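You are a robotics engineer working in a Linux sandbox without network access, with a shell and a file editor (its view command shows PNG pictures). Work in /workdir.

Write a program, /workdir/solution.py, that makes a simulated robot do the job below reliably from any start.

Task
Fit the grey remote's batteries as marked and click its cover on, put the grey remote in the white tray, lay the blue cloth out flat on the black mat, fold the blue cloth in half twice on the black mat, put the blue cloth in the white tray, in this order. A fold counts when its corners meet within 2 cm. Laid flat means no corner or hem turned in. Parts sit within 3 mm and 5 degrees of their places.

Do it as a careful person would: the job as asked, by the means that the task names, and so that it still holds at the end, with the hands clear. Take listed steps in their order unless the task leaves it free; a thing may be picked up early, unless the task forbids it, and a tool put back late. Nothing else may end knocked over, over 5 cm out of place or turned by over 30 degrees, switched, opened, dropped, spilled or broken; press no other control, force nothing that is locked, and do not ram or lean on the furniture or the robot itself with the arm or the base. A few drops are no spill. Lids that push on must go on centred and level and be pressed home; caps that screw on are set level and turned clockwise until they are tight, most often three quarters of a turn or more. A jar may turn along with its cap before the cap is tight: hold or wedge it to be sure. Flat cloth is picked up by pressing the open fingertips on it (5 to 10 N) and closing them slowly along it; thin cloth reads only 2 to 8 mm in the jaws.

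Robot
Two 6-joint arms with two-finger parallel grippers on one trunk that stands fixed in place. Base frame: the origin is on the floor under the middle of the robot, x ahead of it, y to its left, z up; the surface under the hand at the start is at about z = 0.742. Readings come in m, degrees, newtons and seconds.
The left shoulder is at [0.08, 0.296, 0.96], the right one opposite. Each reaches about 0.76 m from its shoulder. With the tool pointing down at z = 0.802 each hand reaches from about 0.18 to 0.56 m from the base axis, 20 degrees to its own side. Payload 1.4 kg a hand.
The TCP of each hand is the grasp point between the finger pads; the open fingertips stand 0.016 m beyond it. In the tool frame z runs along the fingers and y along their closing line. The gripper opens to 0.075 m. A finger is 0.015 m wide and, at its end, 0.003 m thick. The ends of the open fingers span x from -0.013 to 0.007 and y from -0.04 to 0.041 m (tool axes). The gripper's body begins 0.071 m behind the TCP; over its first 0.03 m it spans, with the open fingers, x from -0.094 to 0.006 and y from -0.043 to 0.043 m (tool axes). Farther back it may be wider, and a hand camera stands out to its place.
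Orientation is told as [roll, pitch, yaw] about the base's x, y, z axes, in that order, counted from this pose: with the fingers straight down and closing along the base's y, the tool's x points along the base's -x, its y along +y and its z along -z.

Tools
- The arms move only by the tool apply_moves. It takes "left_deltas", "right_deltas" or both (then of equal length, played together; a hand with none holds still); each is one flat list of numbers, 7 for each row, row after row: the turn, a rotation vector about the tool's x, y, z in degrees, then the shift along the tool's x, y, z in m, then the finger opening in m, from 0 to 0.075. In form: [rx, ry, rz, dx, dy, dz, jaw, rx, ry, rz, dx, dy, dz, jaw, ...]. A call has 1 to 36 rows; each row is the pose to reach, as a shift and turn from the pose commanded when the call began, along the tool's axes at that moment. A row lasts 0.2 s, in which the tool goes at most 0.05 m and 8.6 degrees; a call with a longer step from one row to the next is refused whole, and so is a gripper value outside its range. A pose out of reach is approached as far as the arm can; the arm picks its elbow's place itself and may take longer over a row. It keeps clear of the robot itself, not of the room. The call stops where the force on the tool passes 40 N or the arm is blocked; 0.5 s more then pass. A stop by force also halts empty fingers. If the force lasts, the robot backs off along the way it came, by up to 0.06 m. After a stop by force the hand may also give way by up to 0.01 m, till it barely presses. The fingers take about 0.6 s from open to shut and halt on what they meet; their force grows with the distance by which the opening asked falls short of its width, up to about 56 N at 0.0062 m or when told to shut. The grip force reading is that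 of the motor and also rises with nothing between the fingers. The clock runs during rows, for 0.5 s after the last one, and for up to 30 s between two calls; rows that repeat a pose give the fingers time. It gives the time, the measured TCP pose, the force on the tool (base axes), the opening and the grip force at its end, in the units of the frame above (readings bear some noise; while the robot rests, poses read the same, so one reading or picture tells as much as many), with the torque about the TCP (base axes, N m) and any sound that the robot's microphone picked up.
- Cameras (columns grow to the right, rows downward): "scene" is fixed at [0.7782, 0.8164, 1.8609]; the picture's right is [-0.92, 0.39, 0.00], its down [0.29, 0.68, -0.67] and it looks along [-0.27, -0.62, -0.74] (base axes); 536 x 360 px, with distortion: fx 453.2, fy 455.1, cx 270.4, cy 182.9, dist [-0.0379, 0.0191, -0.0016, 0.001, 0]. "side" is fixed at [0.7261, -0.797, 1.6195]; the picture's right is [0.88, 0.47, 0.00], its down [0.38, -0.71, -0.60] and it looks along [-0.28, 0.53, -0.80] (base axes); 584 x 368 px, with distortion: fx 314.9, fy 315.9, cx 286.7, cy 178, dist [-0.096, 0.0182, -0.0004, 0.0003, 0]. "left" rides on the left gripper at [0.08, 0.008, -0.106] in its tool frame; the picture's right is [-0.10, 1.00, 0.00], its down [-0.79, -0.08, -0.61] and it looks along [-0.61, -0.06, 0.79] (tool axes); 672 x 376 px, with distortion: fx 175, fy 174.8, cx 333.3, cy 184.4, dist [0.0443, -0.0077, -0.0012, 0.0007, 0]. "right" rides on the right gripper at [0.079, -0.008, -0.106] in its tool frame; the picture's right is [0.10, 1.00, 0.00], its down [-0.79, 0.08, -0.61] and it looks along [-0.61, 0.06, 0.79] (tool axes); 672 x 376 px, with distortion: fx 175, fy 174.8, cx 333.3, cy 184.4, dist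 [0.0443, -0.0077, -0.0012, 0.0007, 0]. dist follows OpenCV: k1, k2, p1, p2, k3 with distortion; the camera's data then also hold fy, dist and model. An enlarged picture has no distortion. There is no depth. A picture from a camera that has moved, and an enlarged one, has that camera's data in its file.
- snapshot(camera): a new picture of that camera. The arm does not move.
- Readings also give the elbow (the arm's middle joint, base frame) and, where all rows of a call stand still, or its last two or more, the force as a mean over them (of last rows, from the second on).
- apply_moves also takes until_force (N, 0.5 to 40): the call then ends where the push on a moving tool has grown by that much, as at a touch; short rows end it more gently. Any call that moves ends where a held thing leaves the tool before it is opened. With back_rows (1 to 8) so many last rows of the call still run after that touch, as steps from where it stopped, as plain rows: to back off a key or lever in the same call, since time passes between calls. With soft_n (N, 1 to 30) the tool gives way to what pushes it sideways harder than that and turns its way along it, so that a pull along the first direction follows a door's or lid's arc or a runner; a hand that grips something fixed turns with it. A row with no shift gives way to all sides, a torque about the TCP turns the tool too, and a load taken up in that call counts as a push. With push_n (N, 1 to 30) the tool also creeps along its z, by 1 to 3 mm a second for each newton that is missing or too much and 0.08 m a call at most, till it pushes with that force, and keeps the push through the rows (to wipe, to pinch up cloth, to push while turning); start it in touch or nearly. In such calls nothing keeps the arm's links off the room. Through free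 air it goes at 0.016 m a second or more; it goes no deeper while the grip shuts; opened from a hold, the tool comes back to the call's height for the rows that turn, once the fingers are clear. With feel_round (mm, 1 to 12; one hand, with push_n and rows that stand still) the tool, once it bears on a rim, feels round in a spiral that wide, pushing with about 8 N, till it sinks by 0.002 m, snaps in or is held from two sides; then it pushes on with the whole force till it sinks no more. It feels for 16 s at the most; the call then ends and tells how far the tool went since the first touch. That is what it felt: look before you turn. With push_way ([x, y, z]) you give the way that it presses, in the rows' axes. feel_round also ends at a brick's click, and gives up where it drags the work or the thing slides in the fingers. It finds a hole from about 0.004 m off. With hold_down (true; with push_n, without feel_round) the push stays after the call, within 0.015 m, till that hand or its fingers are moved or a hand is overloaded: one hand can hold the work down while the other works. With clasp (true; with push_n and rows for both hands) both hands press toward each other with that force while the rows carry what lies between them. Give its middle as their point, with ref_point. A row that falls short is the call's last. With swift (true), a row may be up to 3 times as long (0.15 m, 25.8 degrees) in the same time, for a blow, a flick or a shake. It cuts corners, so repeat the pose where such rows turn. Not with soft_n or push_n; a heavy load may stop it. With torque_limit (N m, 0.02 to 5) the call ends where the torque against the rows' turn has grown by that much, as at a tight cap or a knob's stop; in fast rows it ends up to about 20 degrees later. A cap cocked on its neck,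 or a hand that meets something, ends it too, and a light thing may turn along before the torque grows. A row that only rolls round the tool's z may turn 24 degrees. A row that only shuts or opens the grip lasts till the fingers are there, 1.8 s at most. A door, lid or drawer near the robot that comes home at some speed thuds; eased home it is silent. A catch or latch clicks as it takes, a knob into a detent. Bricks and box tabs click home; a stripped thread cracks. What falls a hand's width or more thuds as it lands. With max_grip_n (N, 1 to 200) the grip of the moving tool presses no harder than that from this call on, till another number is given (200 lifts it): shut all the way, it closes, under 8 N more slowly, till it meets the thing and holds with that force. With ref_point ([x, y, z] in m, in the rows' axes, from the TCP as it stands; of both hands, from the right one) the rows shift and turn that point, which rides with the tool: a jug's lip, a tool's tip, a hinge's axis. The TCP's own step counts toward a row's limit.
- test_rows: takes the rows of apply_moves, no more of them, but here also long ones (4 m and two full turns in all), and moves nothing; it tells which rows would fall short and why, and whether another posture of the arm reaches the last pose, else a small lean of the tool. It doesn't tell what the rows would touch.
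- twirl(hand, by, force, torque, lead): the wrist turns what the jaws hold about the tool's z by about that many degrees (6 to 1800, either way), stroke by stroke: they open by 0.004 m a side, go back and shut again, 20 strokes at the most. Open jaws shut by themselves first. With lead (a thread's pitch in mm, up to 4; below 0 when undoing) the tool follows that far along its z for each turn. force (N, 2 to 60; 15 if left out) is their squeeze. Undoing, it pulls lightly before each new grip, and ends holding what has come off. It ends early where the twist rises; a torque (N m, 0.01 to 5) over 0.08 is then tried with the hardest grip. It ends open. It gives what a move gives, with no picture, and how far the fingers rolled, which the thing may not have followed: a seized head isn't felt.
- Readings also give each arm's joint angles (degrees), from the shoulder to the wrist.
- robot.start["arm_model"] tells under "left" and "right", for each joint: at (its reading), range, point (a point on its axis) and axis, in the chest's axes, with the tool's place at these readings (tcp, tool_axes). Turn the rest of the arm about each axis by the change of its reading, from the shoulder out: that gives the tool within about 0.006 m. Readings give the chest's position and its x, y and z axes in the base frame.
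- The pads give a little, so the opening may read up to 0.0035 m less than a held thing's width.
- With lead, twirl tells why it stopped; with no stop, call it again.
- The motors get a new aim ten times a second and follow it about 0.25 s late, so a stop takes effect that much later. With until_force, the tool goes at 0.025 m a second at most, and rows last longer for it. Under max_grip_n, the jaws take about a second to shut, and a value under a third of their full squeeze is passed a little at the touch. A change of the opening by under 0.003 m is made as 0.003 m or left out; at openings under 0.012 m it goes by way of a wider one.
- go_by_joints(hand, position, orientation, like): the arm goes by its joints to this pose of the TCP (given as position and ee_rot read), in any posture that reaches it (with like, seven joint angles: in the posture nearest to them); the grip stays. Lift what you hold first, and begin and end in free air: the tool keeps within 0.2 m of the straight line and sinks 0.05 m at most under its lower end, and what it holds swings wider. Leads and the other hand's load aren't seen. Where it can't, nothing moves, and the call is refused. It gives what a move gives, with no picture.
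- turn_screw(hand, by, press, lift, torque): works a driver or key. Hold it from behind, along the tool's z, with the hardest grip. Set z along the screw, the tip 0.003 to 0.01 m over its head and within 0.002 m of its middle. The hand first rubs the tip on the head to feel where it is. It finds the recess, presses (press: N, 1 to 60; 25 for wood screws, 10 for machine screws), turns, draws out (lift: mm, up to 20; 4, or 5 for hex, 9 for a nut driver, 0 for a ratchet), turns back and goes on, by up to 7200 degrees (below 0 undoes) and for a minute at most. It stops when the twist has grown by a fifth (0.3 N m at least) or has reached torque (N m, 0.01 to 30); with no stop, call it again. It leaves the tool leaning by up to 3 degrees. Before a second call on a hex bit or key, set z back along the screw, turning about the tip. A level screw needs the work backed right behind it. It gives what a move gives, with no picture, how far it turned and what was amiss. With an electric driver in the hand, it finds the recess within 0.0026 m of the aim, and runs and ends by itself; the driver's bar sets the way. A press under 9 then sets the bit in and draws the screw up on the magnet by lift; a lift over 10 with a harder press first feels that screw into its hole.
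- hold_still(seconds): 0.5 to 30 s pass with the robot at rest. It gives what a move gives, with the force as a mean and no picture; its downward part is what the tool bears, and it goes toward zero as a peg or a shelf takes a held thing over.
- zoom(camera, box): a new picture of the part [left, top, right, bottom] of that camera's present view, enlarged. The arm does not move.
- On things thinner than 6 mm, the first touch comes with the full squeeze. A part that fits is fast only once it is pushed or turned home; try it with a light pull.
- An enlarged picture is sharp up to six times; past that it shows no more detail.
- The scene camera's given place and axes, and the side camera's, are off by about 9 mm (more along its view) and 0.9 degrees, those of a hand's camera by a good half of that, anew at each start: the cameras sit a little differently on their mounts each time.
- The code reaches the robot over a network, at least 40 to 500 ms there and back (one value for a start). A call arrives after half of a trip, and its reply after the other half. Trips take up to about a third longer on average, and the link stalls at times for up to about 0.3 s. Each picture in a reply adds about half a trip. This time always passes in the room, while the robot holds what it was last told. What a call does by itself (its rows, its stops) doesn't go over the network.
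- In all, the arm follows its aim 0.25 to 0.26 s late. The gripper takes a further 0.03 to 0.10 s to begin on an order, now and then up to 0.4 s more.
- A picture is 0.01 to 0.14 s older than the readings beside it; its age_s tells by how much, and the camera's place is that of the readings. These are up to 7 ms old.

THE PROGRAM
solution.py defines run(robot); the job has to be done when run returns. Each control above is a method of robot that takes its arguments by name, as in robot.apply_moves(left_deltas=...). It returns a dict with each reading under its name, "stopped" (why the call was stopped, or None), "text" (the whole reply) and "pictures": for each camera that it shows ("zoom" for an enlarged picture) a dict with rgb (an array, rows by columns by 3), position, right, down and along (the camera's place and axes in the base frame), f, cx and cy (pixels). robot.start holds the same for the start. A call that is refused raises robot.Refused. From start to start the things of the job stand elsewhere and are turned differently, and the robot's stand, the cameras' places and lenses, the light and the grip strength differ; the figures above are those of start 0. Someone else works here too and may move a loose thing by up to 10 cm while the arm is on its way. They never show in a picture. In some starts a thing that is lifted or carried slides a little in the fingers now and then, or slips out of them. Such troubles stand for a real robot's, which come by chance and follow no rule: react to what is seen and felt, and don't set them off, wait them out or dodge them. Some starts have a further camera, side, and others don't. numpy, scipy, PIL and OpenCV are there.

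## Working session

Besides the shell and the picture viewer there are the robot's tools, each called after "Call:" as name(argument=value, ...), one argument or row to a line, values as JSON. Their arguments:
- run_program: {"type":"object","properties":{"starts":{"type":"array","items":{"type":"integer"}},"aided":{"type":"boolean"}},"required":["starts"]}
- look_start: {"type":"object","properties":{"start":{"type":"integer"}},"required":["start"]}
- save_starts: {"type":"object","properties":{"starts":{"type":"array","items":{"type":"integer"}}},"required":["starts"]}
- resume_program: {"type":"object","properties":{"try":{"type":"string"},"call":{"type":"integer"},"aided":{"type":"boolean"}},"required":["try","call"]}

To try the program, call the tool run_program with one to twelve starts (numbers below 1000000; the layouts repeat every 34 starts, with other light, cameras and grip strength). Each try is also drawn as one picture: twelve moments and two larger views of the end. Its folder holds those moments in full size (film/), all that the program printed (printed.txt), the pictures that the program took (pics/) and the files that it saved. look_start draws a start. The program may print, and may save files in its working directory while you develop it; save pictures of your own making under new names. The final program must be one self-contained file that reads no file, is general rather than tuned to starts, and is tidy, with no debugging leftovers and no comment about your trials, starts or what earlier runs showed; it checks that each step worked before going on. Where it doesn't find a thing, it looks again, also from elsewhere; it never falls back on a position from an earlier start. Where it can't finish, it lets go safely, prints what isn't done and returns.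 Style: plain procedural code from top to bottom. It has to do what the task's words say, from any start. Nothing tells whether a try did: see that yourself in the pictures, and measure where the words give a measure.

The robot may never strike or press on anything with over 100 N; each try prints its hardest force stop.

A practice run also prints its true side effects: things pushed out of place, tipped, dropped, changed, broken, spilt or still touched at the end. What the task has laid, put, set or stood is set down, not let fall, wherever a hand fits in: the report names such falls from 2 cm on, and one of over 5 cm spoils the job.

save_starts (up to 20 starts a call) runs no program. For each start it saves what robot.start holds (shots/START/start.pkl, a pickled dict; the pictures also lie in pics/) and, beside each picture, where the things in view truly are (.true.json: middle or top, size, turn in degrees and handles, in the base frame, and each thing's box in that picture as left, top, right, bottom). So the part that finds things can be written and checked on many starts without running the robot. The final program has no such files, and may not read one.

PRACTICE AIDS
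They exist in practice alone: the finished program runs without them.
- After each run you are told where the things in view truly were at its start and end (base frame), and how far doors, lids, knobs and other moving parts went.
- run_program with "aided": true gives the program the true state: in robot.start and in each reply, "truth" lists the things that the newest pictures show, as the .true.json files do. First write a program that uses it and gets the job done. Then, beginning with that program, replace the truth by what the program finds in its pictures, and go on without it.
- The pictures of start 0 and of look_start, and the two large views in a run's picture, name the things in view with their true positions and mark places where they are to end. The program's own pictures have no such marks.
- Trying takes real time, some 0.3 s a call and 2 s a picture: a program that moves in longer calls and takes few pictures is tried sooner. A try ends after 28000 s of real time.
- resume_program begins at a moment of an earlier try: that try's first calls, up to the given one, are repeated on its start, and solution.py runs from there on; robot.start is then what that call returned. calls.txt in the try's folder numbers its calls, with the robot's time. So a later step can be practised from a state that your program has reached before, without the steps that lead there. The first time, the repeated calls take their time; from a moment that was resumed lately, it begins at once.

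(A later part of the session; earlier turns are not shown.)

```bash
cd /workdir; cat src/75_spread.py src/80_cloth.py src/90_run.py
```

```text
# ---------------------------------------------------------------- spreading the cloth

def work_middle():
    """Where the cloth is laid: on the mat, a little toward where both arms reach best."""
    return at_height(place(S.mat) + np.clip([0.48, -0.06, 0] - place(S.mat), [-0.035, -0.03, 0], [0.045, 0.03, 0]), MAT_Z)


def near_edge():
    return work_middle() - CLOTH / 2 * X


def trail(hand, length):
    """Hang the cloth up from one hand, and lay this length of it across the mat, toward that hand's side."""
    side, height = SIDE[hand], max(length + 0.08, 0.34)
    start = np.array([min(work_middle()[0], 0.48), np.clip(S.mat[1, 3] + 0.015 - side * length / 2, -0.27, 0.25), 0])
    end = start + side * length * Y
    start_leading(0.06)
    lead(station(np.clip(S.station[:3], [0.42, -1, 0], [0.6, 1, 2]), height - 0.08, S.station[3]),
         station(start, height, -90 * side), step=0.035, pause=2); scene(start + 0.95 * Z, 0.3)
    lead(station(start, length + 0.05, -90 * side), station(end - side * 0.06 * Y, 0.08, -90 * side),
         station(end, 0.014, -90 * side, 0, 30), step=0.022)
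    let_go()


def fetch_heap():
    """Grab the cloth in its midst wherever it lies, and bring it onto the mat."""
    cloth = find_heap()
    for _ in range(3):
        hand = "left" if cloth.middle[1] > -0.02 else "right"
        park(OTHER[hand])
        points = cloth.core[np.argsort(np.linalg.norm(cloth.core - SHOULDER[hand], axis=1))]
        poses = (pinch_pose(hand, point, heading(point - SHOULDER[hand])) for point in points[len(points) // 3::-25])
        pose = first((pose for pose in poses if pose is not None), "the cloth is out of reach")
        rise(hand, 0.88)
        travel(hand, above(hand, pose, tips_of(pose), 0.13), 0.05, pause=1)
        before, cloth = cloth, footprint([look(name) for name in (*S.fixed, hand)])
        if cloth is None:
            break
        if np.linalg.norm(cloth.middle - before.middle) < 0.025:
            if nip(hand, pose, 0.05) is None:
                break
            S.holds.append(hand)
            return trail(hand, 0.17)
    raise Failed("the cloth could not be grabbed")


def doubt(corner):
    """How unlike one of the cloth's own corners, lying free, a corner of its outline is."""
    tray = np.abs(carry(inv(S.place["tray"]), corner.tip)[:2]) - THINGS["tray"].half
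    return max(corner.angle - 100, 0) / 25 + max(corner.blunt - 0.005, 0) / 0.008 + S.dice.normal(0, 0.15) + 99 * (tray.max() < 0.025)


def scoops(hand, cloth, corner, yaws):
    """The scoops at a corner that the hand can do, with their poses and how far each is from the first yaw and from upright."""
    for yaw in yaws:
        scoop = scoop_at(corner, yaw)
        pose = scoop_pose(hand, cloth.points, scoop)
        if pose is not None:
            yield scoop, pose, abs(yaw - yaws[0]) / 90 + (1 + pose[2, 2]) * 2


def draw_out(cloth):
    """Hang the cloth up by its sharpest corner and lay it down again, so that its folds fall open."""
    options = [(doubt(corner) - 8 * np.linalg.norm(corner.tip - cloth.middle) + strain / 2, hand, scoop)
               for corner in cloth.corners for hand in HANDS
               for scoop, _, strain in scoops(hand, cloth, corner, heading(corner.tip - SHOULDER[hand]) + np.array([0, 30, -30, 60, -60, 90, -90]))
               if way(scoop.yaw - 90 * SIDE[hand]) @ corner.inward > 0.5]
    if not options:
        return fetch_heap()
    _, hand, scoop = min(options, key=lambda option: option[0]); DBG('draw out', hand, [c.tip is scoop.tip for c in cloth.corners].index(True), round(scoop.yaw), round(_, 2))
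    park(OTHER[hand])
    take(hand, cloth, scoop)
    trail(hand, 0.34)


def make_room(hand, pose, scoop, other_pose, other_scoop):
    """Where a hand that has pinched can wait, so that the other one gets at its corner, and the trouble of it; or None."""
    away = unit(at_height(tips_of(pose) - tips_of(other_pose), 0))
    short = max(0.24 - np.linalg.norm(tips_of(pose) - tips_of(other_pose)), 0)
    others = other_pose, above(OTHER[hand], other_pose, other_scoop.tip)
    for lean, drawn in ((0, 0), (30, 0), (30, short)):
        wait = leaning(hand, tips_of(pose) + drawn * away + (0.012 + lean / 2500) * Z, scoop.yaw, -lean * away)
        if reachable(hand, wait) and all(arms_apart({hand: wait, OTHER[hand]: other}) > 0.045 for other in others):
            return lean / 150 + 4 * drawn + 9 * max(0.28 - tips_of(wait)[0], 0), hand, wait
    return None


def best_pair(cloth, stale):
    """A plan for taking the two corners that most likely end a hem, and its cost."""
    doubts = [doubt(corner) + 1.2 * any(np.linalg.norm((corner.tip - point)[:2]) < 0.06 for point in stale) for corner in cloth.corners]
    pairs = []
    for (left, a), (right, b) in permutations(zip(cloth.corners, doubts), 2):
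        length, facing = np.linalg.norm(left.tip - right.tip), wrap(heading(left.tip - right.tip) - 90)
        beyond = ((cloth.points - left.tip) @ way(facing) > 0).mean()
        if 0.12 < length < 0.36 and abs(facing) < 110:
            pairs.append((a + b + min(max(0.29 - length, 0) / 0.07, 1) + max(length - 0.32, 0) / 0.02 + 3 * min(beyond, 1 - beyond)
                          + abs(facing) / 200 + 0.3 * (beyond < 0.5), left, right, facing))
    best = SimpleNamespace(cost=4, scoops=None)
    for cost, left, right, facing in sorted(pairs, key=lambda pair: pair[0]):
        carried = station(np.maximum((left.tip + right.tip) / 2, [0.33, -1, 0]), 0.09, facing, max(np.linalg.norm(left.tip - right.tip) - 0.04, 0.2))
        if cost > best.cost or not arms_apart(hold_poses(carried, HANDS)) > 0.035:
            continue
        ways = [list(scoops(hand, cloth, corner, facing - SIDE[hand] * np.array([90, 70, 110, 45, 20, 0, -25])))
                for hand, corner in zip(HANDS, (left, right))]
        for (a, pose_a, strain_a), (b, pose_b, strain_b) in sorted(product(*ways), key=lambda both: both[0][2] + both[1][2]):
            total = cost + (strain_a + strain_b) / 2
            if total > best.cost:
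                break
            for trouble, hand, wait in filter(None, (make_room("left", pose_a, a, pose_b, b), make_room("right", pose_b, b, pose_a, a))):
                if total + trouble < best.cost:
                    best = SimpleNamespace(cost=total + trouble, scoops={"left": a, "right": b}, first=hand, wait=wait)
    return best if best.scoops else None


def hang_up(point):
    """Lift the cloth that both hands hold clear of the mat, and return the span at which it is taut."""
    start_leading(0.09, 0.33)
    lead(station(point, LENGTH + 0.05, 0, S.station[4]))
    return stretch()


def lay_down(span, toward):
    """Lay the hanging cloth out, with the hands going toward the robot (1) or away from it (-1). Returns where they let go."""
    end = work_middle() - toward * (CLOTH / 2 - 0.018) * X
    lead(station(end + toward * 0.3 * X, LENGTH + 0.05, 0, span), pause=1)
    lead(*(station(end + toward * along * X, height, 0, span, roll * (toward > 0)) for along, height, roll in
           ((0.3, LENGTH + 0.005, 0), (0.05, 0.06, 20), (0, 0.008, 40))), step=0.018, pause=1)
    points = [fingertips(hand) for hand in HANDS]
    let_go(toward)
    return points


def lay_out(cloth, pair):
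    """Hang the cloth up from both hands and lay it down, on that side of them on which it lay."""
    left, right = (pair.scoops[hand].tip for hand in HANDS)
    toward = 1 if np.cross(right - left, cloth.middle - left)[2] > 0 else -1
    park(OTHER[pair.first])
    take(pair.first, cloth, pair.scoops[pair.first])
    check_holds(follow({pair.first: swing(pair.first, pair.wait, step=0.015)}))
    take(OTHER[pair.first], cloth, pair.scoops[OTHER[pair.first]], 0.045)
    span = hang_up(work_middle()); DBG('   toward', toward)
    return lay_down(span, toward)


def smooth(corner, middle):
    """Stroke a curled corner outward with one hand, while the other one holds the cloth down."""
    out = unit(at_height(corner - middle, 0))
    hand = "left" if out[1] > 0 else "right"
    azimuth = heading(corner - SHOULDER[hand])
    yaw = azimuth + wrap(heading(out) + 90 - azimuth, 180)
    start, end = (leaning(hand, at_height(corner + along * out, MAT_Z - 0.002), yaw) for along in (-0.06, 0.015))
    pins = (corner - back * out for back in np.arange(0.15, 0.34, 0.02))
    point = next((point for point in pins if arms_apart({hand: start, OTHER[hand]: slanted(OTHER[hand], point, 0)}) > 0.05), None)
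    if point is None or not (reachable(hand, start) and reachable(hand, end) and reachable(OTHER[hand], slanted(OTHER[hand], point, 0), clear=0.015)):
        return DBG('  cannot smooth', corner)
    park(OTHER[hand])
    rise(hand, MAT_Z + 0.07)
    travel(hand, reaching(hand, shift(0, 0, 0.07) @ start), 0)
    pin(OTHER[hand], point)
    stroke(hand, start, end)
    unpin(OTHER[hand]); tc('smoothed')


def spread_further(cloth):
    """One move toward a flat cloth. Where two hands have gained nothing for a while, it is drawn out anew by one."""
    memo, outspread = S.spreading, cloth and cloth.area > 0.9
    if outspread:
        corners, short, stray = flaws(cloth)
        S.slack = min(S.slack + 0.001, 0.018)
        if not memo.smoothed and stray < 0.03 and cloth.area > 0.93 and short.max() > 0.009:
            memo.smoothed = True
            for corner in corners[short > 0.009]:
                smooth(corner, cloth.middle)
            return
    memo.smoothed = False
    memo.stalls, memo.area = (0, cloth.area) if cloth and cloth.area > memo.area + 0.04 else (memo.stalls + 1, memo.area)
    patience = 8 if memo.area > 0.9 else 4 if memo.area > 0.8 else 2
    pair = cloth and memo.stalls < patience and best_pair(cloth, [] if outspread and memo.stalls % 3 < 2 else memo.stale)
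    if pair:
        DBG('pair', round(pair.cost, 2), pair.first, [([c.tip is s.tip for c in cloth.corners].index(True), round(s.yaw)) for s in pair.scoops.values()], 'stalls', memo.stalls)
        memo.stale = lay_out(cloth, pair)
        return
    forget_spreading()
    if cloth:
        draw_out(cloth)
    else:
        fetch_heap()


def forget_spreading():
    S.spreading = SimpleNamespace(stale=[], area=0, stalls=0, smoothed=False)


# ---------------------------------------------------------------- folding and stowing the cloth

def near_corners(cloth):
    """The cloth's near left and near right corner, and the way across the edge between them, into the cloth."""
    left, right = four_corners(cloth)[1][:2]
    inward = np.cross(Z, unit(right - left))
    return [SimpleNamespace(tip=tip, inward=unit(inward + unit(other - tip))) for tip, other in ((left, right), (right, left))], inward


def fold_once(cloth):
    """Hang the cloth up by its near hem, lay its lower half down away from the robot and bring the hem back over it."""
    corners, inward = near_corners(cloth)
    hems = [take(hand, cloth, scoop_at(corner, heading(inward) - 90 * SIDE[hand])) for hand, corner in zip(HANDS, corners)]; tc('taken')
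    near = work_middle()
    near[0] = max(S.mat[0, 3] - 0.17, 0.33)
    span = hang_up(near - 0.04 * X); tc('hung')
    lead(*(station(near + along * X, height, 0, span) for along, height in
           ((-0.04, LENGTH + 0.04), (-0.04, LENGTH + 0.013), (0.235, 0.108), (0.26, 0.088))), step=0.018)
    lead(station(near + 0.16 * X, 0.122, 0, span), station(near + 0.075 * X, 0.06, 0, span), step=0.015, pause=1); tc('draped')
    tips = []
    for hand in HANDS:
        guess = near + 0.01 * X + SIDE[hand] * CLOTH / 2 * Y
        tips.append(tip_of(blue_near(hand, guess, 0.065), guess, way(-SIDE[hand] * 45))); mark(LAST[0], [guess, tips[-1]])
    DBG('  bottom', np.round(np.array(tips)[:, :2] * 1000).tolist(), np.round(hems, 3))
    short = CLOTH - np.linalg.norm(tips[0] - tips[1])
    if short > 0.04 or abs(tips[0][0] - tips[1][0]) > 0.05:
        lead(station(near + 0.1 * X, LENGTH + 0.04, 0, span))
        lay_down(span, 1)
        raise Failed("the cloth's lower corners did not come to lie flat")
    left, right = (tip + hem * np.cross(unit(tips[0] - tips[1]), Z) for tip, hem in zip(tips, hems))
    middle, facing, span = (left + right) / 2, heading(left - right) - 90, span - np.clip(short, 0.004, 0.015)
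    lead(station(middle, 0.03, facing, span, 40), station(middle, 0.008, facing, span, 40), step=0.012, pause=1); tc('placed')
    let_go()


def left_behind(point, half):
    """Whether a layer still lies about a point from which the right hand has lifted the cloth."""
    steps = np.linspace(-half, half, 11)
    grid = point + box_corners(steps, steps, [0])
    views = [look_closely(name, square(point, 0.05)) for name in (*S.fixed, "right")]; mark(views[-1], [point])
    maps = blue_maps(views, grid); DBG('  behind', np.round((maps > BLUE).mean(1), 2), np.round(np.isfinite(maps).mean(1), 2)); tc('lifted')
    return (~(maps < BLUE).any(0) & (maps > BLUE).any(0)).mean() > 0.3


def fold_again(cloth):
    """Scoop up both layers by the near left corner and turn the left half over like a page."""
    (left, right), inward = near_corners(cloth)
    park("left")
    target, _ = look_at_corner("right", leaning("right", right.tip + 0.025 * inward, heading(inward)), right.tip, right.inward, 0.02)
    scoop = scoop_at(left, heading(inward), P.d2, P.o2, 2)
    hem = take("right", cloth, scoop, 0.02); tc('taken')
    across = np.cross(inward, Z)
    start, facing = fingertips("right"), heading(-across)

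    def spot(ahead, back):
        return target + ahead * inward - back * across

    end = spot((start - scoop.tip) @ inward + 0.009, hem + P.k2); DBG('  hem', round(hem, 3), 'left', np.round(scoop.tip * 1000), 'right', np.round(target * 1000), 'end', np.round(end * 1000))
    S.station = station(start, 0.012, facing)
    arc = [station(start + (end - start) * (1 - np.cos(np.radians(angle))) / 2, 0.014 + 0.1 * np.sin(np.radians(angle)), facing, 0,
                   np.interp(angle, (0, 80, 130, 180), (0, 80, 80, 52))) for angle in np.linspace(0, 180, 15)]
    lead(*arc[1:6], step=0.02, pause=1)
    if left_behind(scoop.tip + 0.025 * left.inward, 0.015):
        lead(*arc[4::-1], step=0.02)
        let_go(); tc('back')
        raise Failed("a layer stayed behind")
    lead(*arc[6:], step=0.02, pause=1); tc('placed'); scene(spot(.07, .07), .12)

    # The flap's far end lags behind, so the left hand sweeps it over, and then holds the flap while the right one lets go.
    sweep = [slanted("left", spot(*at), height, 40) for *at, height in
             ((0.06, 0.16, 0.1), (0.06, 0.16, 0.04), *np.linspace((0.075, 0.12, 0.018), (0.145, 0.01, 0.018), 9))]
    DBG('  apart', [round(arms_apart({'left': p, 'right': aim('right')}) * 1000) for p in sweep], [round(room('left', p)) for p in sweep])
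    sweep = list(takewhile(lambda pose: arms_apart({"left": pose, "right": aim("right")}) > P.apart, sweep))
    if len(sweep) < 3:
        raise Failed("the left hand cannot get at the flap")
    travel("left", sweep[0], 0.04)
    go("left", *sweep[1:], step=0.015); tc('swept'); scene(spot(.07, .07), .12)
    anchor = spot(0.055, 0.115)
    pin("left", anchor); tc('pinned')
    let_go(); tc('off'); scene(spot(.07, .07), .12)
    for ahead in (0.035, 0.14, 0.008):
        out = unit(spot(ahead, 0) - anchor)
        stroke("right", *(hold_poses(station(point, -0.002, facing, 0, 35), ["right"])["right"]
                          for point in (anchor + 0.062 * out, spot(ahead, 0) + 0.02 * out))); tc('stroked'); scene(spot(.07, .07), .12)
    unpin("left")


def astride(points, tip, inward):
    """The point farthest behind a corner's tip about which the open fingers come down on either side of the cloth."""
    across = np.cross(Z, inward)
    for depth in np.arange(0.034, 0.013, -0.002):
        lane = (points[np.abs((points - tip) @ inward - depth) < 0.008] - tip) @ across
        if len(lane) and np.ptp(lane) < OPEN - 0.008:
            return tip + depth * inward + (lane.min() + lane.max()) / 2 * across
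    raise Failed("the corners do not lie together")


def stow_cloth(cloth):
    """Pinch the folded cloth's four corners all at once, hang it up by them and lay it into the tray beside the remote."""
    def held(point, height, lean=0):
        return leaning("right", at_height(point, MAT_Z + height), diagonal, lean * way(diagonal))

    scene(cloth.middle, .12); park("left")
    (_, corner), inward = near_corners(cloth)
    diagonal = heading(corner.inward)
    tip, points = look_at_corner("right", held(corner.tip + 0.024 * corner.inward, 0), corner.tip, corner.inward, 0.02, 0.07, OPEN)
    pose = pinch_pose("right", astride(points, tip, corner.inward), diagonal)
    if pose is None or nip("right", pose, OPEN) is None:
        raise Failed("the folded cloth could not be pinched")
    S.holds = ["right"]
    start = fingertips("right"); tc('taken')
    depth = (start - tip) @ corner.inward; DBG('  depth', round(depth * 1000))
    check_holds(go("right", held(start + 0.02 * corner.inward, 0.05), held(start + 0.045 * corner.inward, 0.09), step=0.015, pause=1))
    if left_behind(tip + 0.018 * corner.inward, 0.008):
        check_holds(go("right", held(start + 0.02 * corner.inward, 0.05), held(start, 0.012), step=0.012, pause=1))
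        raise Failed("a layer stayed behind")
    check_holds(go("right", held(cloth.middle, 0.24), step=0.02)); scene(at_height(cloth.middle, .87))
    length = CLOTH / np.sqrt(2) - depth
    for _ in range(3):
        tray = S.place["tray"]
        diagonal = 45 + wrap(yaw_of(tray), 180)
        end = carry(tray, [-0.033 * np.sign(carry(inv(tray), place(S.place["remote"]))[0]), 0, 0]) - (length - depth) / 2 * way(diagonal) + 0.006 * Y
        check_holds(follow({"right": swing("right", held(end + length * way(diagonal), 0.24))}, pause=2))
        if not tray_has_moved():
            break
    check_holds(go("right", held(end + length * way(diagonal), length + 0.01), held(end + 0.04 * way(diagonal), 0.075, 15),
                   held(end, 0.014), step=0.012, pause=1)); tc('placed')
    S.holds = []
    grip("right", 0.03, pause=2)
    glide_or_fail("right", held(end, 0.06), step=0.012); tc('off')
    splay("right", held(end + 0.026 * way(diagonal), -0.001)); tc('splayed')
    overlook_tray(S.place["tray"]); scene(end + .08 * way(diagonal), .14)
    cloth = footprint(look_over(-1)); DBG('  in tray', cloth and np.round(np.abs(carry(inv(S.place["tray"]), cloth.rim)[:, :2]).max(0) * 1000), cloth and round(cloth.area, 2))
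    if cloth is None or (np.abs(carry(inv(S.place["tray"]), cloth.rim)[:, :2]) > np.add(THINGS["tray"].half, 0.004)).any():
        raise Failed("the cloth does not lie in the tray")


# ---------------------------------------------------------------- the job

def do_cloth():
    """Spread, fold and stow the cloth. Its outline tells after each move how far the job has really come."""
    S.slack, S.dice = 0.009, np.random.default_rng(0)
    forget_spreading()
    folds, repeats, upset = -1, 0, False
    for _ in range(P.n):
        try:
            if upset:
                upset = False
                give_up_holds()
            cloth, before = survey(), folds; tc('  now')
            folds = next((times for times in (folds + 1, folds) if 0 <= times <= 2 and is_folded(cloth, times)), -1)
            repeats = repeats + 1 if folds == before >= 0 else 0
            PEEK[0] = folds >= 0; folds != before and save_state('fold%d_%d' % (folds, S.robot.calls))
            if folds < 0 or repeats > 2:
                folds = -1
                spread_further(cloth)
            else:
                forget_spreading()
                (fold_once, fold_again, stow_cloth)[folds](cloth)
                if folds == 2:
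                    return
        except MISHAPS as trouble:
            print(f"{trouble}; trying again"); DBG('MISHAP', trouble if isinstance(trouble, Failed) else traceback.format_exc())
            upset = True
    raise Failed("too many mishaps")


def look_round():
    get_bearings(); save_state('cal')
    S.table = table_cells(look_over())


def run(robot):
    begin(robot)
    S.place, S.filled, S.load, S.holds = {}, [], None, []
    to_do = ["fit the batteries", "click the cover on", "put the remote in the tray", "spread, fold and stow the cloth"]
    try:
        attempt(look_round)
        attempt(read_slots)
        for slot in (1, -1):
            attempt(fit_part, "battery", slot)
        to_do.pop(0)
        attempt(fit_part, "cover", 0)
        to_do.pop(0)
        attempt(stow_remote); PEEK[0] = False; save_state('stowed')
        to_do.pop(0)
        do_cloth(); save_state('end')
        print("done")
    except MISHAPS as trouble:
        print(f"{trouble}; not done: {', '.join(to_do)}"); DBG('GIVING UP', traceback.format_exc())
        for let_go_safely in (recover, give_up_holds):
            try:
                let_go_safely()
            except MISHAPS as trouble:
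                print(trouble)
```

```bash
cd /workdir; for s in 35 36 37 38 39 40 41 42 44 45 46 49; do echo "== $s: $(grep -c 'left tool' runs/101_start$s/log.txt) $(grep -h 'MISHAP\|STATE' runs/101_start$s/log.txt | cut -c1-70 | sed 's/|[ 0-9]*\]//; s/MISHAP//; s/the //g' | tr -s ' ' | tr '\n' ';' | cut -c1-900)"; done
```

```text
== 35: 2 [ 76 STATE cal call 35;[ 119 remote slipped out of fingers;[ 164 left hand was stopped on its way;[ 277 left hand cannot take battery;[ 277 left hand cannot take battery;[ 277 left hand cannot take battery;[ 277 left hand cannot take battery;[ 277 left hand cannot take battery;
== 36: 0 [ 69 STATE cal call 33;[ 387 STATE stowed call 235;[ 469 cloth is not where it was;
== 37: 0 [ 68 STATE cal call 37;[ 214 battery is not home;[ 311 cover is not home;[ 326 cover did not come up in fingers;[ 427 STATE stowed call 321;[ 1181 STATE fold0_796 call 796;[ 1240 STATE fold1_843 call 843;[ 1320 STATE fold2_910 call 910;[ 1375 STATE end call 955;
== 38: 0 [ 75 STATE cal call 39;[ 348 STATE stowed call 245;[ 682 STATE fold0_444 call 444;[ 748 STATE fold1_490 call 490;[ 840 STATE fold2_558 call 558;[ 903 STATE end call 603;
== 39: 1 [ 68 STATE cal call 37;[ 250 left hand was stopped on its way;[ 311 cover could not be made out closely;[ 369 cover could not be made out closely;[ 440 cover could not be made out closely;[ 512 cover could not be made out closely;
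== 40: 0 [ 78 STATE cal call 39;[ 383 STATE stowed call 243;[ 468 cloth is not where it was;[ 760 STATE fold0_463 call 463;[ 826 STATE fold1_508 call 508;[ 918 STATE fold2_574 call 574;[ 981 STATE end call 619;
== 41: 0 [ 72 STATE cal call 37;[ 335 STATE stowed call 235;[ 426 cloth is not where it was;[ 704 STATE fold0_457 call 457;[ 768 STATE fold1_505 call 505;[ 852 STATE fold2_571 call 571;[ 907 STATE end call 616;
== 42: 1 [ 83 STATE cal call 37;[ 314 cover is not home;[ 340 cover did not come up in fingers;[ 368 cover did not come up in fingers;[ 503 STATE stowed call 287;[ 1175 STATE fold0_625 call 625;[ 1252 STATE fold1_670 call 670;[ 1294 a layer stayed behind;[ 1409 STATE fold2_769 call 769;[ 1418 corners do not lie together;[ 1433 corners do not lie together;[ 1449 corners do not lie together;[ 1568 cloth is not where it was;
== 44: 1 [ 68 STATE cal call 37;[ 318 STATE stowed call 230;[ 459 cloth is not where it was;[ 475 cloth has moved;[ 525 cloth has moved;[ 538 cloth has moved;[ 731 STATE fold0_499 call 499;[ 789 STATE fold1_544 call 544;[ 818 a layer stayed behind;[ 852 a layer stayed behind;[ 857 STATE fold-1_608 call 608;[ 1150 cloth has moved;
== 45: 1 [ 73 STATE cal call 37;[ 98 remote did not come up in fingers;[ 377 a finger landed on something beside remote;[ 422 remote did not come up in fingers;[ 643 remote could not be made out closely;[ 858 remote could not be made out closely;[ 1075 remote could not be made out closely;
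== 46: 1 [ 67 STATE cal call 37;[ 236 cover slipped out of fingers;[ 282 cover is not home;[ 309 cover could not be made out closely;[ 340 cover could not be made out closely;[ 371 cover could not be made out closely;
== 49: 0 [ 74 STATE cal call 37;[ 127 there is no free place for battery;[ 132 there is no free place for battery;[ 138 there is no free place for battery;[ 144 there is no free place for battery;[ 150 there is no free place for battery;
```

```bash
cd /workdir; cat dev/hd.py dev/sub.py dev/ll.sh dev/mm.sh dev/t10.py dev/t11.py; sed -n 1,200p runs/101_start39/log.txt | cut -c1-190 | grep -v 'dipped\|slid \[\|level\|down \[' | sed -n 20,75p
```

```text
import sys,glob,pickle,json
exec(''.join(open(f).read() for f in sorted(glob.glob('/workdir/src/[1-8]*.py'))))
exec(open('/workdir/dev/dbg.py').read())
def sub(f,*pairs):
    s=open(f).read()
    for a,b in zip(pairs[::2],pairs[1::2]):
        assert s.count(a)==1,(f,a,s.count(a))
        s=s.replace(a,b)
    open(f,'w').write(s)
#!/bin/bash
# ll.sh n [regex]: logs of the last n run folders
cd /workdir; date +%H:%M; for R in $(ls -dt runs/*|head -$1|tac); do echo "== $R"; grep -E "${2:-.}" $R/log.txt | grep -v -E '^ *(File|try: f)|~~|\^\^' | sed -E 's/^\[ *([0-9]+)\|[ 0-9]+\]/\1/; s/np.float(32|64)//g; s/ +/ /g; s/\.0\b//g; s/, /,/g' | cut -c1-${W:-170} | tail -${T:-60}; done
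#!/bin/bash
# mm.sh n glob cols scale: montage of the last n run folders
cd /workdir; F=""; for R in $(ls -dt runs/*|head -$1|tac); do F="$F $(ls $R/$2.png 2>/dev/null| grep -v film.png | awk -F/ '{print substr($3,2) "\t" $0}' | sort | cut -f2)"; done; python3 dev/m.py a ${3:-4} ${4:-0.5} $F
exec(open('/workdir/dev/hd.py').read())
import sys
ims=[]
for spec in sys.argv[1:]:
    run,f=spec.rsplit('/',1)
    S.__dict__.update(pickle.load(open(run+'/cal.pkl','rb')))
    v,things=pickle.load(open(run+'/'+f+'.view','rb'))
    q,g=v.arms[v.name];P_=true_pose(v.name,q)
    im=cv2.resize(cv2.convertScaleAbs(v.rgb[...,::-1],alpha=2.2),None,fx=2,fy=2)
    for s in(-1,1):
        for p in project(v,carry(P_,[[0,s*g/2,TIP],[0,s*g/2,0]])):
            cv2.circle(im,tuple(np.round(p*2+.5).astype(int).tolist()),3,(0,255,255),-1)
    print(v.name,g,np.round(place(inv(P_)@things[0][0])*1000,1))
    ims.append(im[300:,300:1100])
cv2.imwrite('/workdir/view/a.png',np.vstack([np.hstack(ims[i:i+2]) for i in range(0,len(ims),2)]))
exec(open('/workdir/dev/hd.py').read())
run='runs/101_start49'
S.__dict__.update(pickle.load(open(run+'/cal.pkl','rb')))
print(S.mat[:2,3],yaw_of(S.mat))
for f in sorted(glob.glob(run+'/f0[4-6].view')):
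    v,th=pickle.load(open(f,'rb'));print(f,[(n,place(p),round(yaw_of(p))) for p,n in th])
    for p,n in th: S.__dict__.setdefault('place',{})[n]=p
S.marks={1:-1,-1:-1}
g=S.place['remote']@seat(1)
for k,grasp in enumerate(grasps('left','battery',S.place['battery'])):
    down=g@inv(in_hand('battery',grasp,S.place['battery']))
    if k<8: print(np.round(joints_for('left',grasp)),np.round(joints_for('left',down)),[[round(room('left',shift(0,0,u)@down@turn(1,t))) for u in(0,.05)] for t in(0,9,-9)])
[  158| 195] TRUE [('red', [42.0, 8.0, 13.0], -179, 47), ('red', [-300.0, -270.0, 5.0], 96, 0), ('bat', [-66.0, -216.0, 4.0], 27, 0)]
[  163| 199] thumb left p [ 0.3268 -0.0219  0.7761] err [ 0.7 -0.2  1.4] [-0.2 -0.3 -0. ] F [0.0, 0.2, 1.4] gap 0.0059 0.1 q [42. 42. 95. 44. 91. 90.]
[  165| 201] pressing left p [ 0.3253 -0.0199  0.7708] err [-1.4  2.  -5.3] [ 0.7  0.1 -0.1] F [-0.3, 0.6, 21.3] gap 0.0059 0.8 q [43. 43. 95. 44. 91. 90.]
[  169| 207]   fit remote [0.58, 0.58]
[  169| 207]   fitted battery [-0.  -0.2 -1.6] [0.4 0.7 5.8] 0.77 True
[  169| 208] TRUE [('red', [42.0, 8.0, 12.0], -180, 41), ('red', [-300.0, -270.0, 5.0], 96, 0), ('bat', [-66.0, -216.0, 4.0], 27, 0)]
[  178| 220] search battery [0.372 0.422 0.747] -40 0.63
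[  181| 224]   fit battery [0.0, 0.0]
[  186| 232] search battery [0.346 0.32  0.747] -40 0.68
[  189| 236]   fit battery [0.92, 0.61]
[  192| 239]   again [ 0.1  1.2 -0.6] 0.97
[  193| 241] at grasp left p [0.3486 0.3197 0.7592] err [ 0.4  0.1 -0. ] [ 0.   0.1 -0.1] F [0.1, 0.3, 2.1] gap 0.0261 0.2 q [ -1.  30. 121.  29.  90. -40.]
[  202| 256]   over remote [ 0.9 -0.3 -0. ] 0.57 held [ 0.2  1.1 12.5] 0.69
[  214| 276]    pressed 8 [ 1.1 -1.  -0. ] [3.0, -1.9, 1.2]
[  218| 280]   fit remote [0.52, 0.62]
[  218| 280]   fitted battery [-1.   0.2  3.3] [1.7 0.5 9. ] 0.8 False
[  218| 281] TRUE [('red', [42.0, 9.0, 12.0], -180, 42), ('red', [42.0, -9.0, 14.0], -179, 62), ('bat', [-68.0, -216.0, 4.0], 27, 0)]
[  223| 286] thumb left p [ 0.3136 -0.0104  0.7758] err [ 0.9 -1.2  1.5] [ 0.2 -0.1 -0.1] F [1.4, -0.6, 3.9] gap 0.0063 0.1 q [ 42.  39. 100.  42.  91.  90.]
[  223| 288]    >> 155 heard: snap
[  225| 288] pressing left p [ 0.3128 -0.0081  0.771 ] err [-0.9  2.3 -4.9] [0.7 0.2 0. ] F [0.0, 0.0, 20.8] gap 0.0063 1.2 q [ 42.  40. 100.  42.  91.  90.]
[  228| 294]   fit remote [0.48, 0.49]
[  228| 294]   fitted battery [-1.6  0.2  1.6] [1.6 0.3 2.4] 0.85 True
[  228| 294] TRUE [('red', [42.0, 9.0, 12.0], -180, 43), ('red', [42.0, -9.0, 12.0], -179, 54), ('bat', [-68.0, -216.0, 4.0], 27, 0)]
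[  237| 305] search cover [0.246 0.218 0.74 ] 70 0.87
[  240| 309]   fit cover [0.98]
[  242| 312]   again [ 1.  -0.5 -0.3] 0.97
[  244| 314] at grasp left p [0.2455 0.2166 0.7583] err [-0.7  0.5  0.5] [ 0.2 -0.1  0.1] F [0.1, -0.9, 2.7] gap 0.0601 0.0 q [ 31.  12. 150.  18.  90. -74.]
[  247| 321]    >> 176 left tool
[  250| 321] MISHAP the left hand was stopped on its way
[  259| 331] search cover [0.314 0.046 0.74 ] 55 0.61
[  259| 332] search cover [0.32  0.056 0.74 ] 50 0.62
[  263| 336]   fit cover [0.35]
[  268| 344] search cover [0.314 0.046 0.74 ] 55 0.61
[  268| 344] search cover [0.32  0.056 0.74 ] 50 0.61
[  276| 353] search cover [0.312 0.044 0.74 ] 55 0.67
[  287| 363]   fit cover [0.51]
[  292| 371] search cover [0.314 0.046 0.74 ] 55 0.61
[  292| 372] search cover [0.318 0.054 0.74 ] 50 0.6
[  299| 382] search cover [0.312 0.044 0.74 ] 55 0.66
[  311| 394]   fit cover [0.52]
[  311| 394] MISHAP the cover could not be made out closely
[  317| 403] search cover [0.314 0.046 0.74 ] 55 0.61
[  317| 403] search cover [0.32  0.056 0.74 ] 50 0.62
[  324| 412] search cover [0.312 0.044 0.74 ] 55 0.66
[  336| 422]   fit cover [0.5]
[  341| 428] search cover [0.314 0.046 0.74 ] 55 0.6
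[  341| 429] search cover [0.318 0.054 0.74 ] 50 0.61
[  348| 436] search cover [0.312 0.044 0.74 ] 55 0.66
[  360| 443]   fit cover [0.52]
[  364| 451] search cover [0.314 0.046 0.74 ] 55 0.61
[  364| 452] search cover [0.32  0.056 0.74 ] 50 0.63
[  369| 454]   fit cover [0.52]
[  369| 454] MISHAP the cover could not be made out closely
[  374| 460] search cover [0.314 0.046 0.74 ] 55 0.61
[  374| 461] search cover [0.32  0.056 0.74 ] 50 0.61
[  382| 467] search cover [0.312 0.044 0.74 ] 55 0.67
```

```bash
cd /workdir; for s in 37 42 46; do echo == $s; awk '/search cover/{f=1} f' runs/101_start$s/log.txt | sed -E 's/^\[ *([0-9]+)\|[ 0-9]+\]/\1/; s/ +/ /g; s/\.0\b//g; s/, /,/g; s/left p \[[^]]*\]//; s/ q \[.*//; s/\(.red.,\[[^]]*\],[-0-9]*,[0-9]*\),//g' | awk '/search tray/{exit} {print}' | cut -c1-120 | head -48; done
```

```text
== 37
274 search cover [0.45 0.154 0.74 ] 85 0.93
278 fit cover [0.96]
280 again [ 0.6 -0.7 -0.3] 0.95
282 at grasp  err [ 0.3 -0.8 -0.1] [-0.1 -0.1 -0. ] F [0.9,0,1.9] gap 0.0603 0
288 over remote [ 3. -1.2 -0.7] 0.96 held [ 0.6 0.6 18.1] 0.55
295 dipped [-6.1 2.3 11. ] [-2.3,4.8,1.3]
296 slid [ 0.2 -0.3 10.2] [-3,5.8,1.9]
298 level [2.1 1.2 7.5] [3.2,-3.9,-1.5]
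300 down [2.6 0.1 1.3] [-0.1,0.6,5]
303 pressed 18 [ 2.4 0.1 -0.3] [-0.5,1.1,3.1]
311 fit remote [0.41,0.74]
311 fitted cover [ 1.3 -2.7 1.1] [1.4 3. 2.5] 0.68 False
311 TRUE [('bat',[42,-4,16],-180,2)]
311 MISHAP the cover is not home
319 fit cover [0.75]
321 again [-0.7 -0. -3.2] 0.74
323 at grasp  err [-1.3 0.7 -1.5] [ 0.1 0.2 -0.1] F [-1.7,1.6,2.1] gap 0.0601 0
326 MISHAP the cover did not come up in the fingers
334 search cover [ 0.332 -0.012 0.74 ] 45 0.9
338 fit cover [0.94]
340 again [ 0.7 -0.4 -0.3] 0.93
342 at grasp  err [-0.5 -0. -0.3] [-0.3 -0.2 -0.1] F [0.1,0.4,1.8] gap 0.0607 0.1
347 over remote [ 2.9 -2.2 -2.1] 0.88 held [ 0.2 1.1 18.1] 0.79
351 dipped [-5.2 1. 11.1] [0.7,0.9,2.7]
352 slid [ 0.6 0.5 11. ] [-3,7,0.8]
354 level [1.8 1.3 7. ] [2.7,-3.9,-1.5]
356 down [2.1 1. 1.6] [-0.8,0.8,4.4]
356 >> 264 heard: snap
359 pressed 18 [ 2.2 2.5 -0. ] [-1.3,0.9,0.7]
363 fit remote [0.79,0.79]
363 fitted cover [-0.3 -0. -0.2] [0.3 0. 0.2] 0.91 True
363 TRUE [('bat',[42,-0,17],-180,0)]
371 thumb  err [-0.3 -2.9 1.3] [-0.3 -0.2 -0.4] F [-0.9,-0.5,2] gap 0.0248 0
373 pressing  err [-2. 1.4 -3.6] [ 0.2 0.5 -0. ] F [1,-1.5,23] gap 0.0248 0
378 fit remote [0.79,0.79]
378 fitted cover [-0.1 -0.1 -0.4] [0.1 0.1 0.4] 0.9 True
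378 TRUE [('bat',[42,-0,17],-180,0)]
== 42
268 search cover [0.332 0.206 0.74 ] 95 0.99
275 fit cover [0.95]
278 again [ 0.4 0.1 -0.2] 0.93
281 at grasp  err [ 0.1 -0.5 -0.2] [-0.1 -0.3 -0.1] F [-0.6,-0.5,2.4] gap 0.0602 0
288 over remote [ 0.4 -1.2 -1.2] 0.71 held [ 0.1 1.1 17.4] 0.7
295 dipped [-5.6 0.1 9.8] [0,0.3,2.1]
297 slid [ 0.7 -0.8 10.2] [-2.7,5.3,0.8]
299 level [ 1.8 -0.4 8.2] [3.1,-4.3,-0.7]
300 down [ 1.4 -0.7 3. ] [-1.5,0.9,5.9]
304 pressed 18 [ 1.7 -1.8 1.2] [-1.6,1.9,1.1]
314 fit remote [0.43,0.77]
314 fitted cover [ 3. -3.2 4.6] [3.1 3.5 7.3] 0.71 False
314 TRUE [('bat',[42,-4,16],0,3)]
314 MISHAP the cover is not home
323 fit cover [0.61]
331 again [-1.4 -0.2 -4.5] 0.39
336 at grasp  err [-1.5 0.9 0.2] [0.2 0.4 0. ] F [-1.2,0.2,1.9] gap 0.0599 0
340 MISHAP the cover did not come up in the fingers
352 search cover [ 0.324 -0.006 0.74 ] 45 0.84
359 fit cover [0.8]
362 again [-0.7 -0.6 -0.1] 0.7
365 at grasp  err [ 0.5 -0.7 -0.7] [-0.2 0.2 0.2] F [-0.3,-0.4,2] gap 0.0608 0.1
368 MISHAP the cover did not come up in the fingers
378 search cover [ 0.326 -0.008 0.74 ] 50 0.86
385 fit cover [0.79]
388 again [-0.5 -0.5 0.4] 0.78
391 at grasp  err [1.1 0.1 0.3] [-0.1 0. 0.3] F [0.6,-0.1,0.8] gap 0.0608 0.2
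397 over remote [ 0.8 -1.2 -1.5] 0.9 held [-4.4 1.1 23.1] 0.65
402 dipped [-6.4 0.8 9.7] [1,-0.5,2.3]
404 slid [ 0.1 -0.2 9.5] [-2.4,5.9,1.3]
406 level [2.1 0.9 7.9] [3,-4.2,-0.8]
407 down [1.7 0.6 1.8] [0.2,-0.6,5.8]
407 >> 230 heard: snap
411 pressed 18 [ 1.9 2.3 -0. ] [-0.7,2.3,1.1]
420 fit remote [0.43,0.73]
420 fitted cover [ 0. 0. -0.7] [0. 0. 0.7] 0.92 True
420 TRUE [('bat',[41,-0,17],0,0)]
433 thumb  err [ 0.5 -0.5 0.5] [ 0. 0.1 -0.1] F [-0.6,-0.7,3] gap 0.0251 0.3
435 pressing  err [-0.1 2. -2.3] [ 0.5 -0.2 0. ] F [0.2,0.4,22.8] gap 0.0251 0.1
440 fit remote [0.42,0.72]
440 fitted cover [ 0. 0.1 -0.8] [0. 0.1 0.8] 0.94 True
440 TRUE [('bat',[41,-0,17],0,0)]
== 46
220 search cover [0.232 0.16 0.74 ] 90 0.86
224 fit cover [0.95]
228 again [ 0.4 0.4 -0.3] 0.94
229 at grasp  err [ 0.1 0.6 -0.2] [0.2 0.3 0.1] F [0.2,0.8,2.9] gap 0.0598 0
234 >> 162 left tool
236 MISHAP the cover slipped out of the fingers
245 search cover [ 0.328 -0.016 0.74 ] 50 0.92
249 fit cover [0.62]
252 again [-0.7 0.8 0.9] 0.56
254 at grasp  err [0.3 0.6 0.6] [-0. 0.2 0.1] F [1.9,-0.3,1.3] gap 0.0608 0.1
259 over remote [ 0.1 -0.5 -0.8] 0.67 held [-1.8 1.6 18.4] 0.54
265 dipped [-5.3 -2.2 8.4] [-1.4,0.5,2.2]
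267 slid [ 1. 1.2 10.2] [-2.6,6,0.1]
268 level [4.1 1.5 6. ] [3.3,-4.4,-1.5]
270 down [ 3.9 -1.2 -3.9] [-1.7,0.1,2.4]
273 pressed 18 [ 4.6 -0.8 -6.2] [-0.8,-0.6,0.2]
282 fit remote [0.71,0.71]
282 fitted cover [-2.4 -3.4 7.7] [2.4 3.7 9.1] 0.73 False
282 TRUE [('bat',[38,-6,20],-180,14)]
282 MISHAP the cover is not home
289 fit cover [0.51]
294 search cover [ 0.324 -0.012 0.74 ] 50 0.82
299 fit cover [0.34]
305 search cover [ 0.326 -0.012 0.74 ] 50 0.81
309 fit cover [0.32]
309 MISHAP the cover could not be made out closely
316 search cover [ 0.324 -0.012 0.74 ] 50 0.81
320 fit cover [0.32]
326 search cover [ 0.324 -0.012 0.74 ] 50 0.81
330 fit cover [0.33]
336 search cover [ 0.326 -0.012 0.74 ] 50 0.82
340 fit cover [0.33]
340 MISHAP the cover could not be made out closely
346 search cover [ 0.326 -0.012 0.74 ] 50 0.82
351 fit cover [0.3]
356 search cover [ 0.324 -0.012 0.74 ] 50 0.82
361 fit cover [0.35]
366 search cover [ 0.326 -0.012 0.74 ] 50 0.83
371 fit cover [0.32]
371 MISHAP the cover could not be made out closely
371 GIVING UP Traceback (most recent call last):
 File "solution.py",line 2322,in run
 attempt(fit_part,"cover",0)
 ~~~~~~~^^^^^^^^^^^^^^^^^^^^^^
 File "solution.py",line 1293,in attempt
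 raise Failed("too many mishaps")
<run_path>.Failed: too many mishaps
```

```bash
cd /workdir; python3 - <<'E'
import glob,re
for f in sorted(glob.glob('runs/0[48]*_start*/log.txt')+glob.glob('runs/101*/log.txt')):
    L=open(f).read().split('\n')
    for i,l in enumerate(L):
        if 'pressed 18' in l:
            g=lambda k:[re.findall(r'-?\d+\.?\d*',x.split(k)[1]) for x in L[max(i-9,0):i+1] if k in x][-1:]
            try:
                o=g('over remote')[0]; ys=[g(k)[0][1] for k in(' dipped',' slid [',' level',' down [')] if 0 else [re.findall(r'-?\d+\.?\d*',[x for x in L[i-9:i+1] if k in x][-1].split(k)[1])[1] for k in('dipped','slid','level',' down','pressed 18')]
            except Exception as e: continue
            fit=[x for x in L[i:i+8] if 'fitted cover' in x][:1];tr=[x for x in L[i:i+8] if 'TRUE' in x][:1]
            print(f[5:16],'rem',o[1],o[3],'held',o[5],o[7],'y',' '.join(ys),'|',fit and fit[0].split()[-1],tr and re.sub(r'\.0| ','',tr[0].split("'bat'")[-1]))
E
```

```text
048_start10 rem 0.1 0.76 held 1.1 0.77 y 0.8 -0.1 0.5 1.5 1.2 | True ,[41,-0,17],0,0)]
048_start2/ rem -0.8 0.66 held 0.1 0.74 y -0.1 -0.6 0.1 -0.4 -0.8 | True ,[43,1,17],0,0)]
048_start5/ rem 0.8 0.99 held 1.7 0.65 y 0.2 -0.3 0.5 0.9 0.8 | True ,[42,-1,17],0,0)]
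048_start6/ rem -2.4 0.72 held 1. 0.65 y 0.3 0. 0.7 -0.4 -0.8 | True ,[42,1,17],-179,0)]
048_start7/ rem 0.7 0.87 held 0.4 0.78 y 1.4 0.6 1. 1.5 1.7 | True ,[42,-1,17],179,0)]
048_start8/ rem -0.6 0.72 held 0.5 0.67 y 0.8 -0.4 1.1 1. 0.5 | True ,[42,-0,17],0,0)]
086_start0/ rem 1.1 0.88 held 0.8 0.74 y 1.2 -1.4 -0.7 0. 0. | True ,[42,0,17],0,0)]
086_start12 rem -1.6 0.98 held 0.4 0.62 y 0.9 -0.9 0.5 0.2 -0.4 | True ,[42,-1,17],-180,0)]
086_start14 rem -0.9 0.67 held 0.2 0.8 y -0.6 -1.3 0.6 1.4 1. | True ,[42,-0,17],-180,0)]
086_start18 rem 1.5 0.83 held -0.1 0.8 y -0.4 0.3 -0.9 -1.2 -1.1 | True ,[41,-1,17],-1,0)]
086_start22 rem -0.6 0.67 held 0.4 0.76 y -2.8 0.2 0.1 -1. -1.5 | True ,[42,-0,17],-180,0)]
086_start23 rem -0.8 0.73 held 0.2 0.82 y -0.2 0.2 0.7 0.6 -1.6 | True ,[43,1,17],0,0)]
086_start3/ rem -1.2 0.65 held -0. 0.83 y -0.4 -0.2 1. 0.6 -0.1 | True ,[42,-0,17],-179,0)]
086_start4/ rem 0.2 0.9 held 1. 0.73 y 0.3 -0.8 0.2 -0.4 -0.6 | False ,[41,0,18],179,0)]
086_start9/ rem -2.2 0.61 held 1.8 0.78 y 0.9 -0.2 0. -0.4 -0.3 | True ,[42,1,17],0,0)]
101_start36 rem 0.1 0.65 held 0.7 0.65 y -0.1 0.7 1.1 1.4 1. | True ,[42,1,17],1,0)]
101_start37 rem -1.2 0.96 held 0.6 0.55 y 2.3 -0.3 1.2 0.1 0.1 | False ,[42,-4,16],-180,2)]
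101_start37 rem -2.2 0.88 held 1.1 0.79 y 1. 0.5 1.3 1. 2.5 | True ,[42,-0,17],-180,0)]
101_start38 rem 0. 0.94 held 0.3 0.78 y 0.4 -0.4 0. -0.8 -1.1 | False ,[42,-0,18],179,0)]
101_start40 rem -1.7 0.69 held 1.5 0.71 y 0.7 1.6 1.3 0.3 1.7 | True ,[42,0,17],-180,0)]
101_start41 rem -0.2 0.84 held 0.1 0.78 y 0.4 -0.1 0.8 1.5 1.3 | True ,[42,-0,17],-180,0)]
101_start42 rem -1.2 0.71 held 1.1 0.7 y 0.1 -0.8 -0.4 -0.7 -1.8 | False ,[42,-4,16],0,3)]
101_start42 rem -1.2 0.9 held 1.1 0.65 y 0.8 -0.2 0.9 0.6 2.3 | True ,[41,-0,17],0,0)]
101_start44 rem -1.5 0.91 held -0.2 0.77 y 0.9 -0.1 0.2 -0.1 -0.5 | False ,[42,-1,18],0,0)]
101_start45 rem 0. 0.91 held 1.2 0.65 y 0.5 -0.8 0.2 0.9 0.7 | True ,[42,1,17],1,0)]
101_start46 rem -0.5 0.67 held 1.6 0.54 y -2.2 1.2 1.5 -1.2 -0.8 | False ,[38,-6,20],-180,14)]
```

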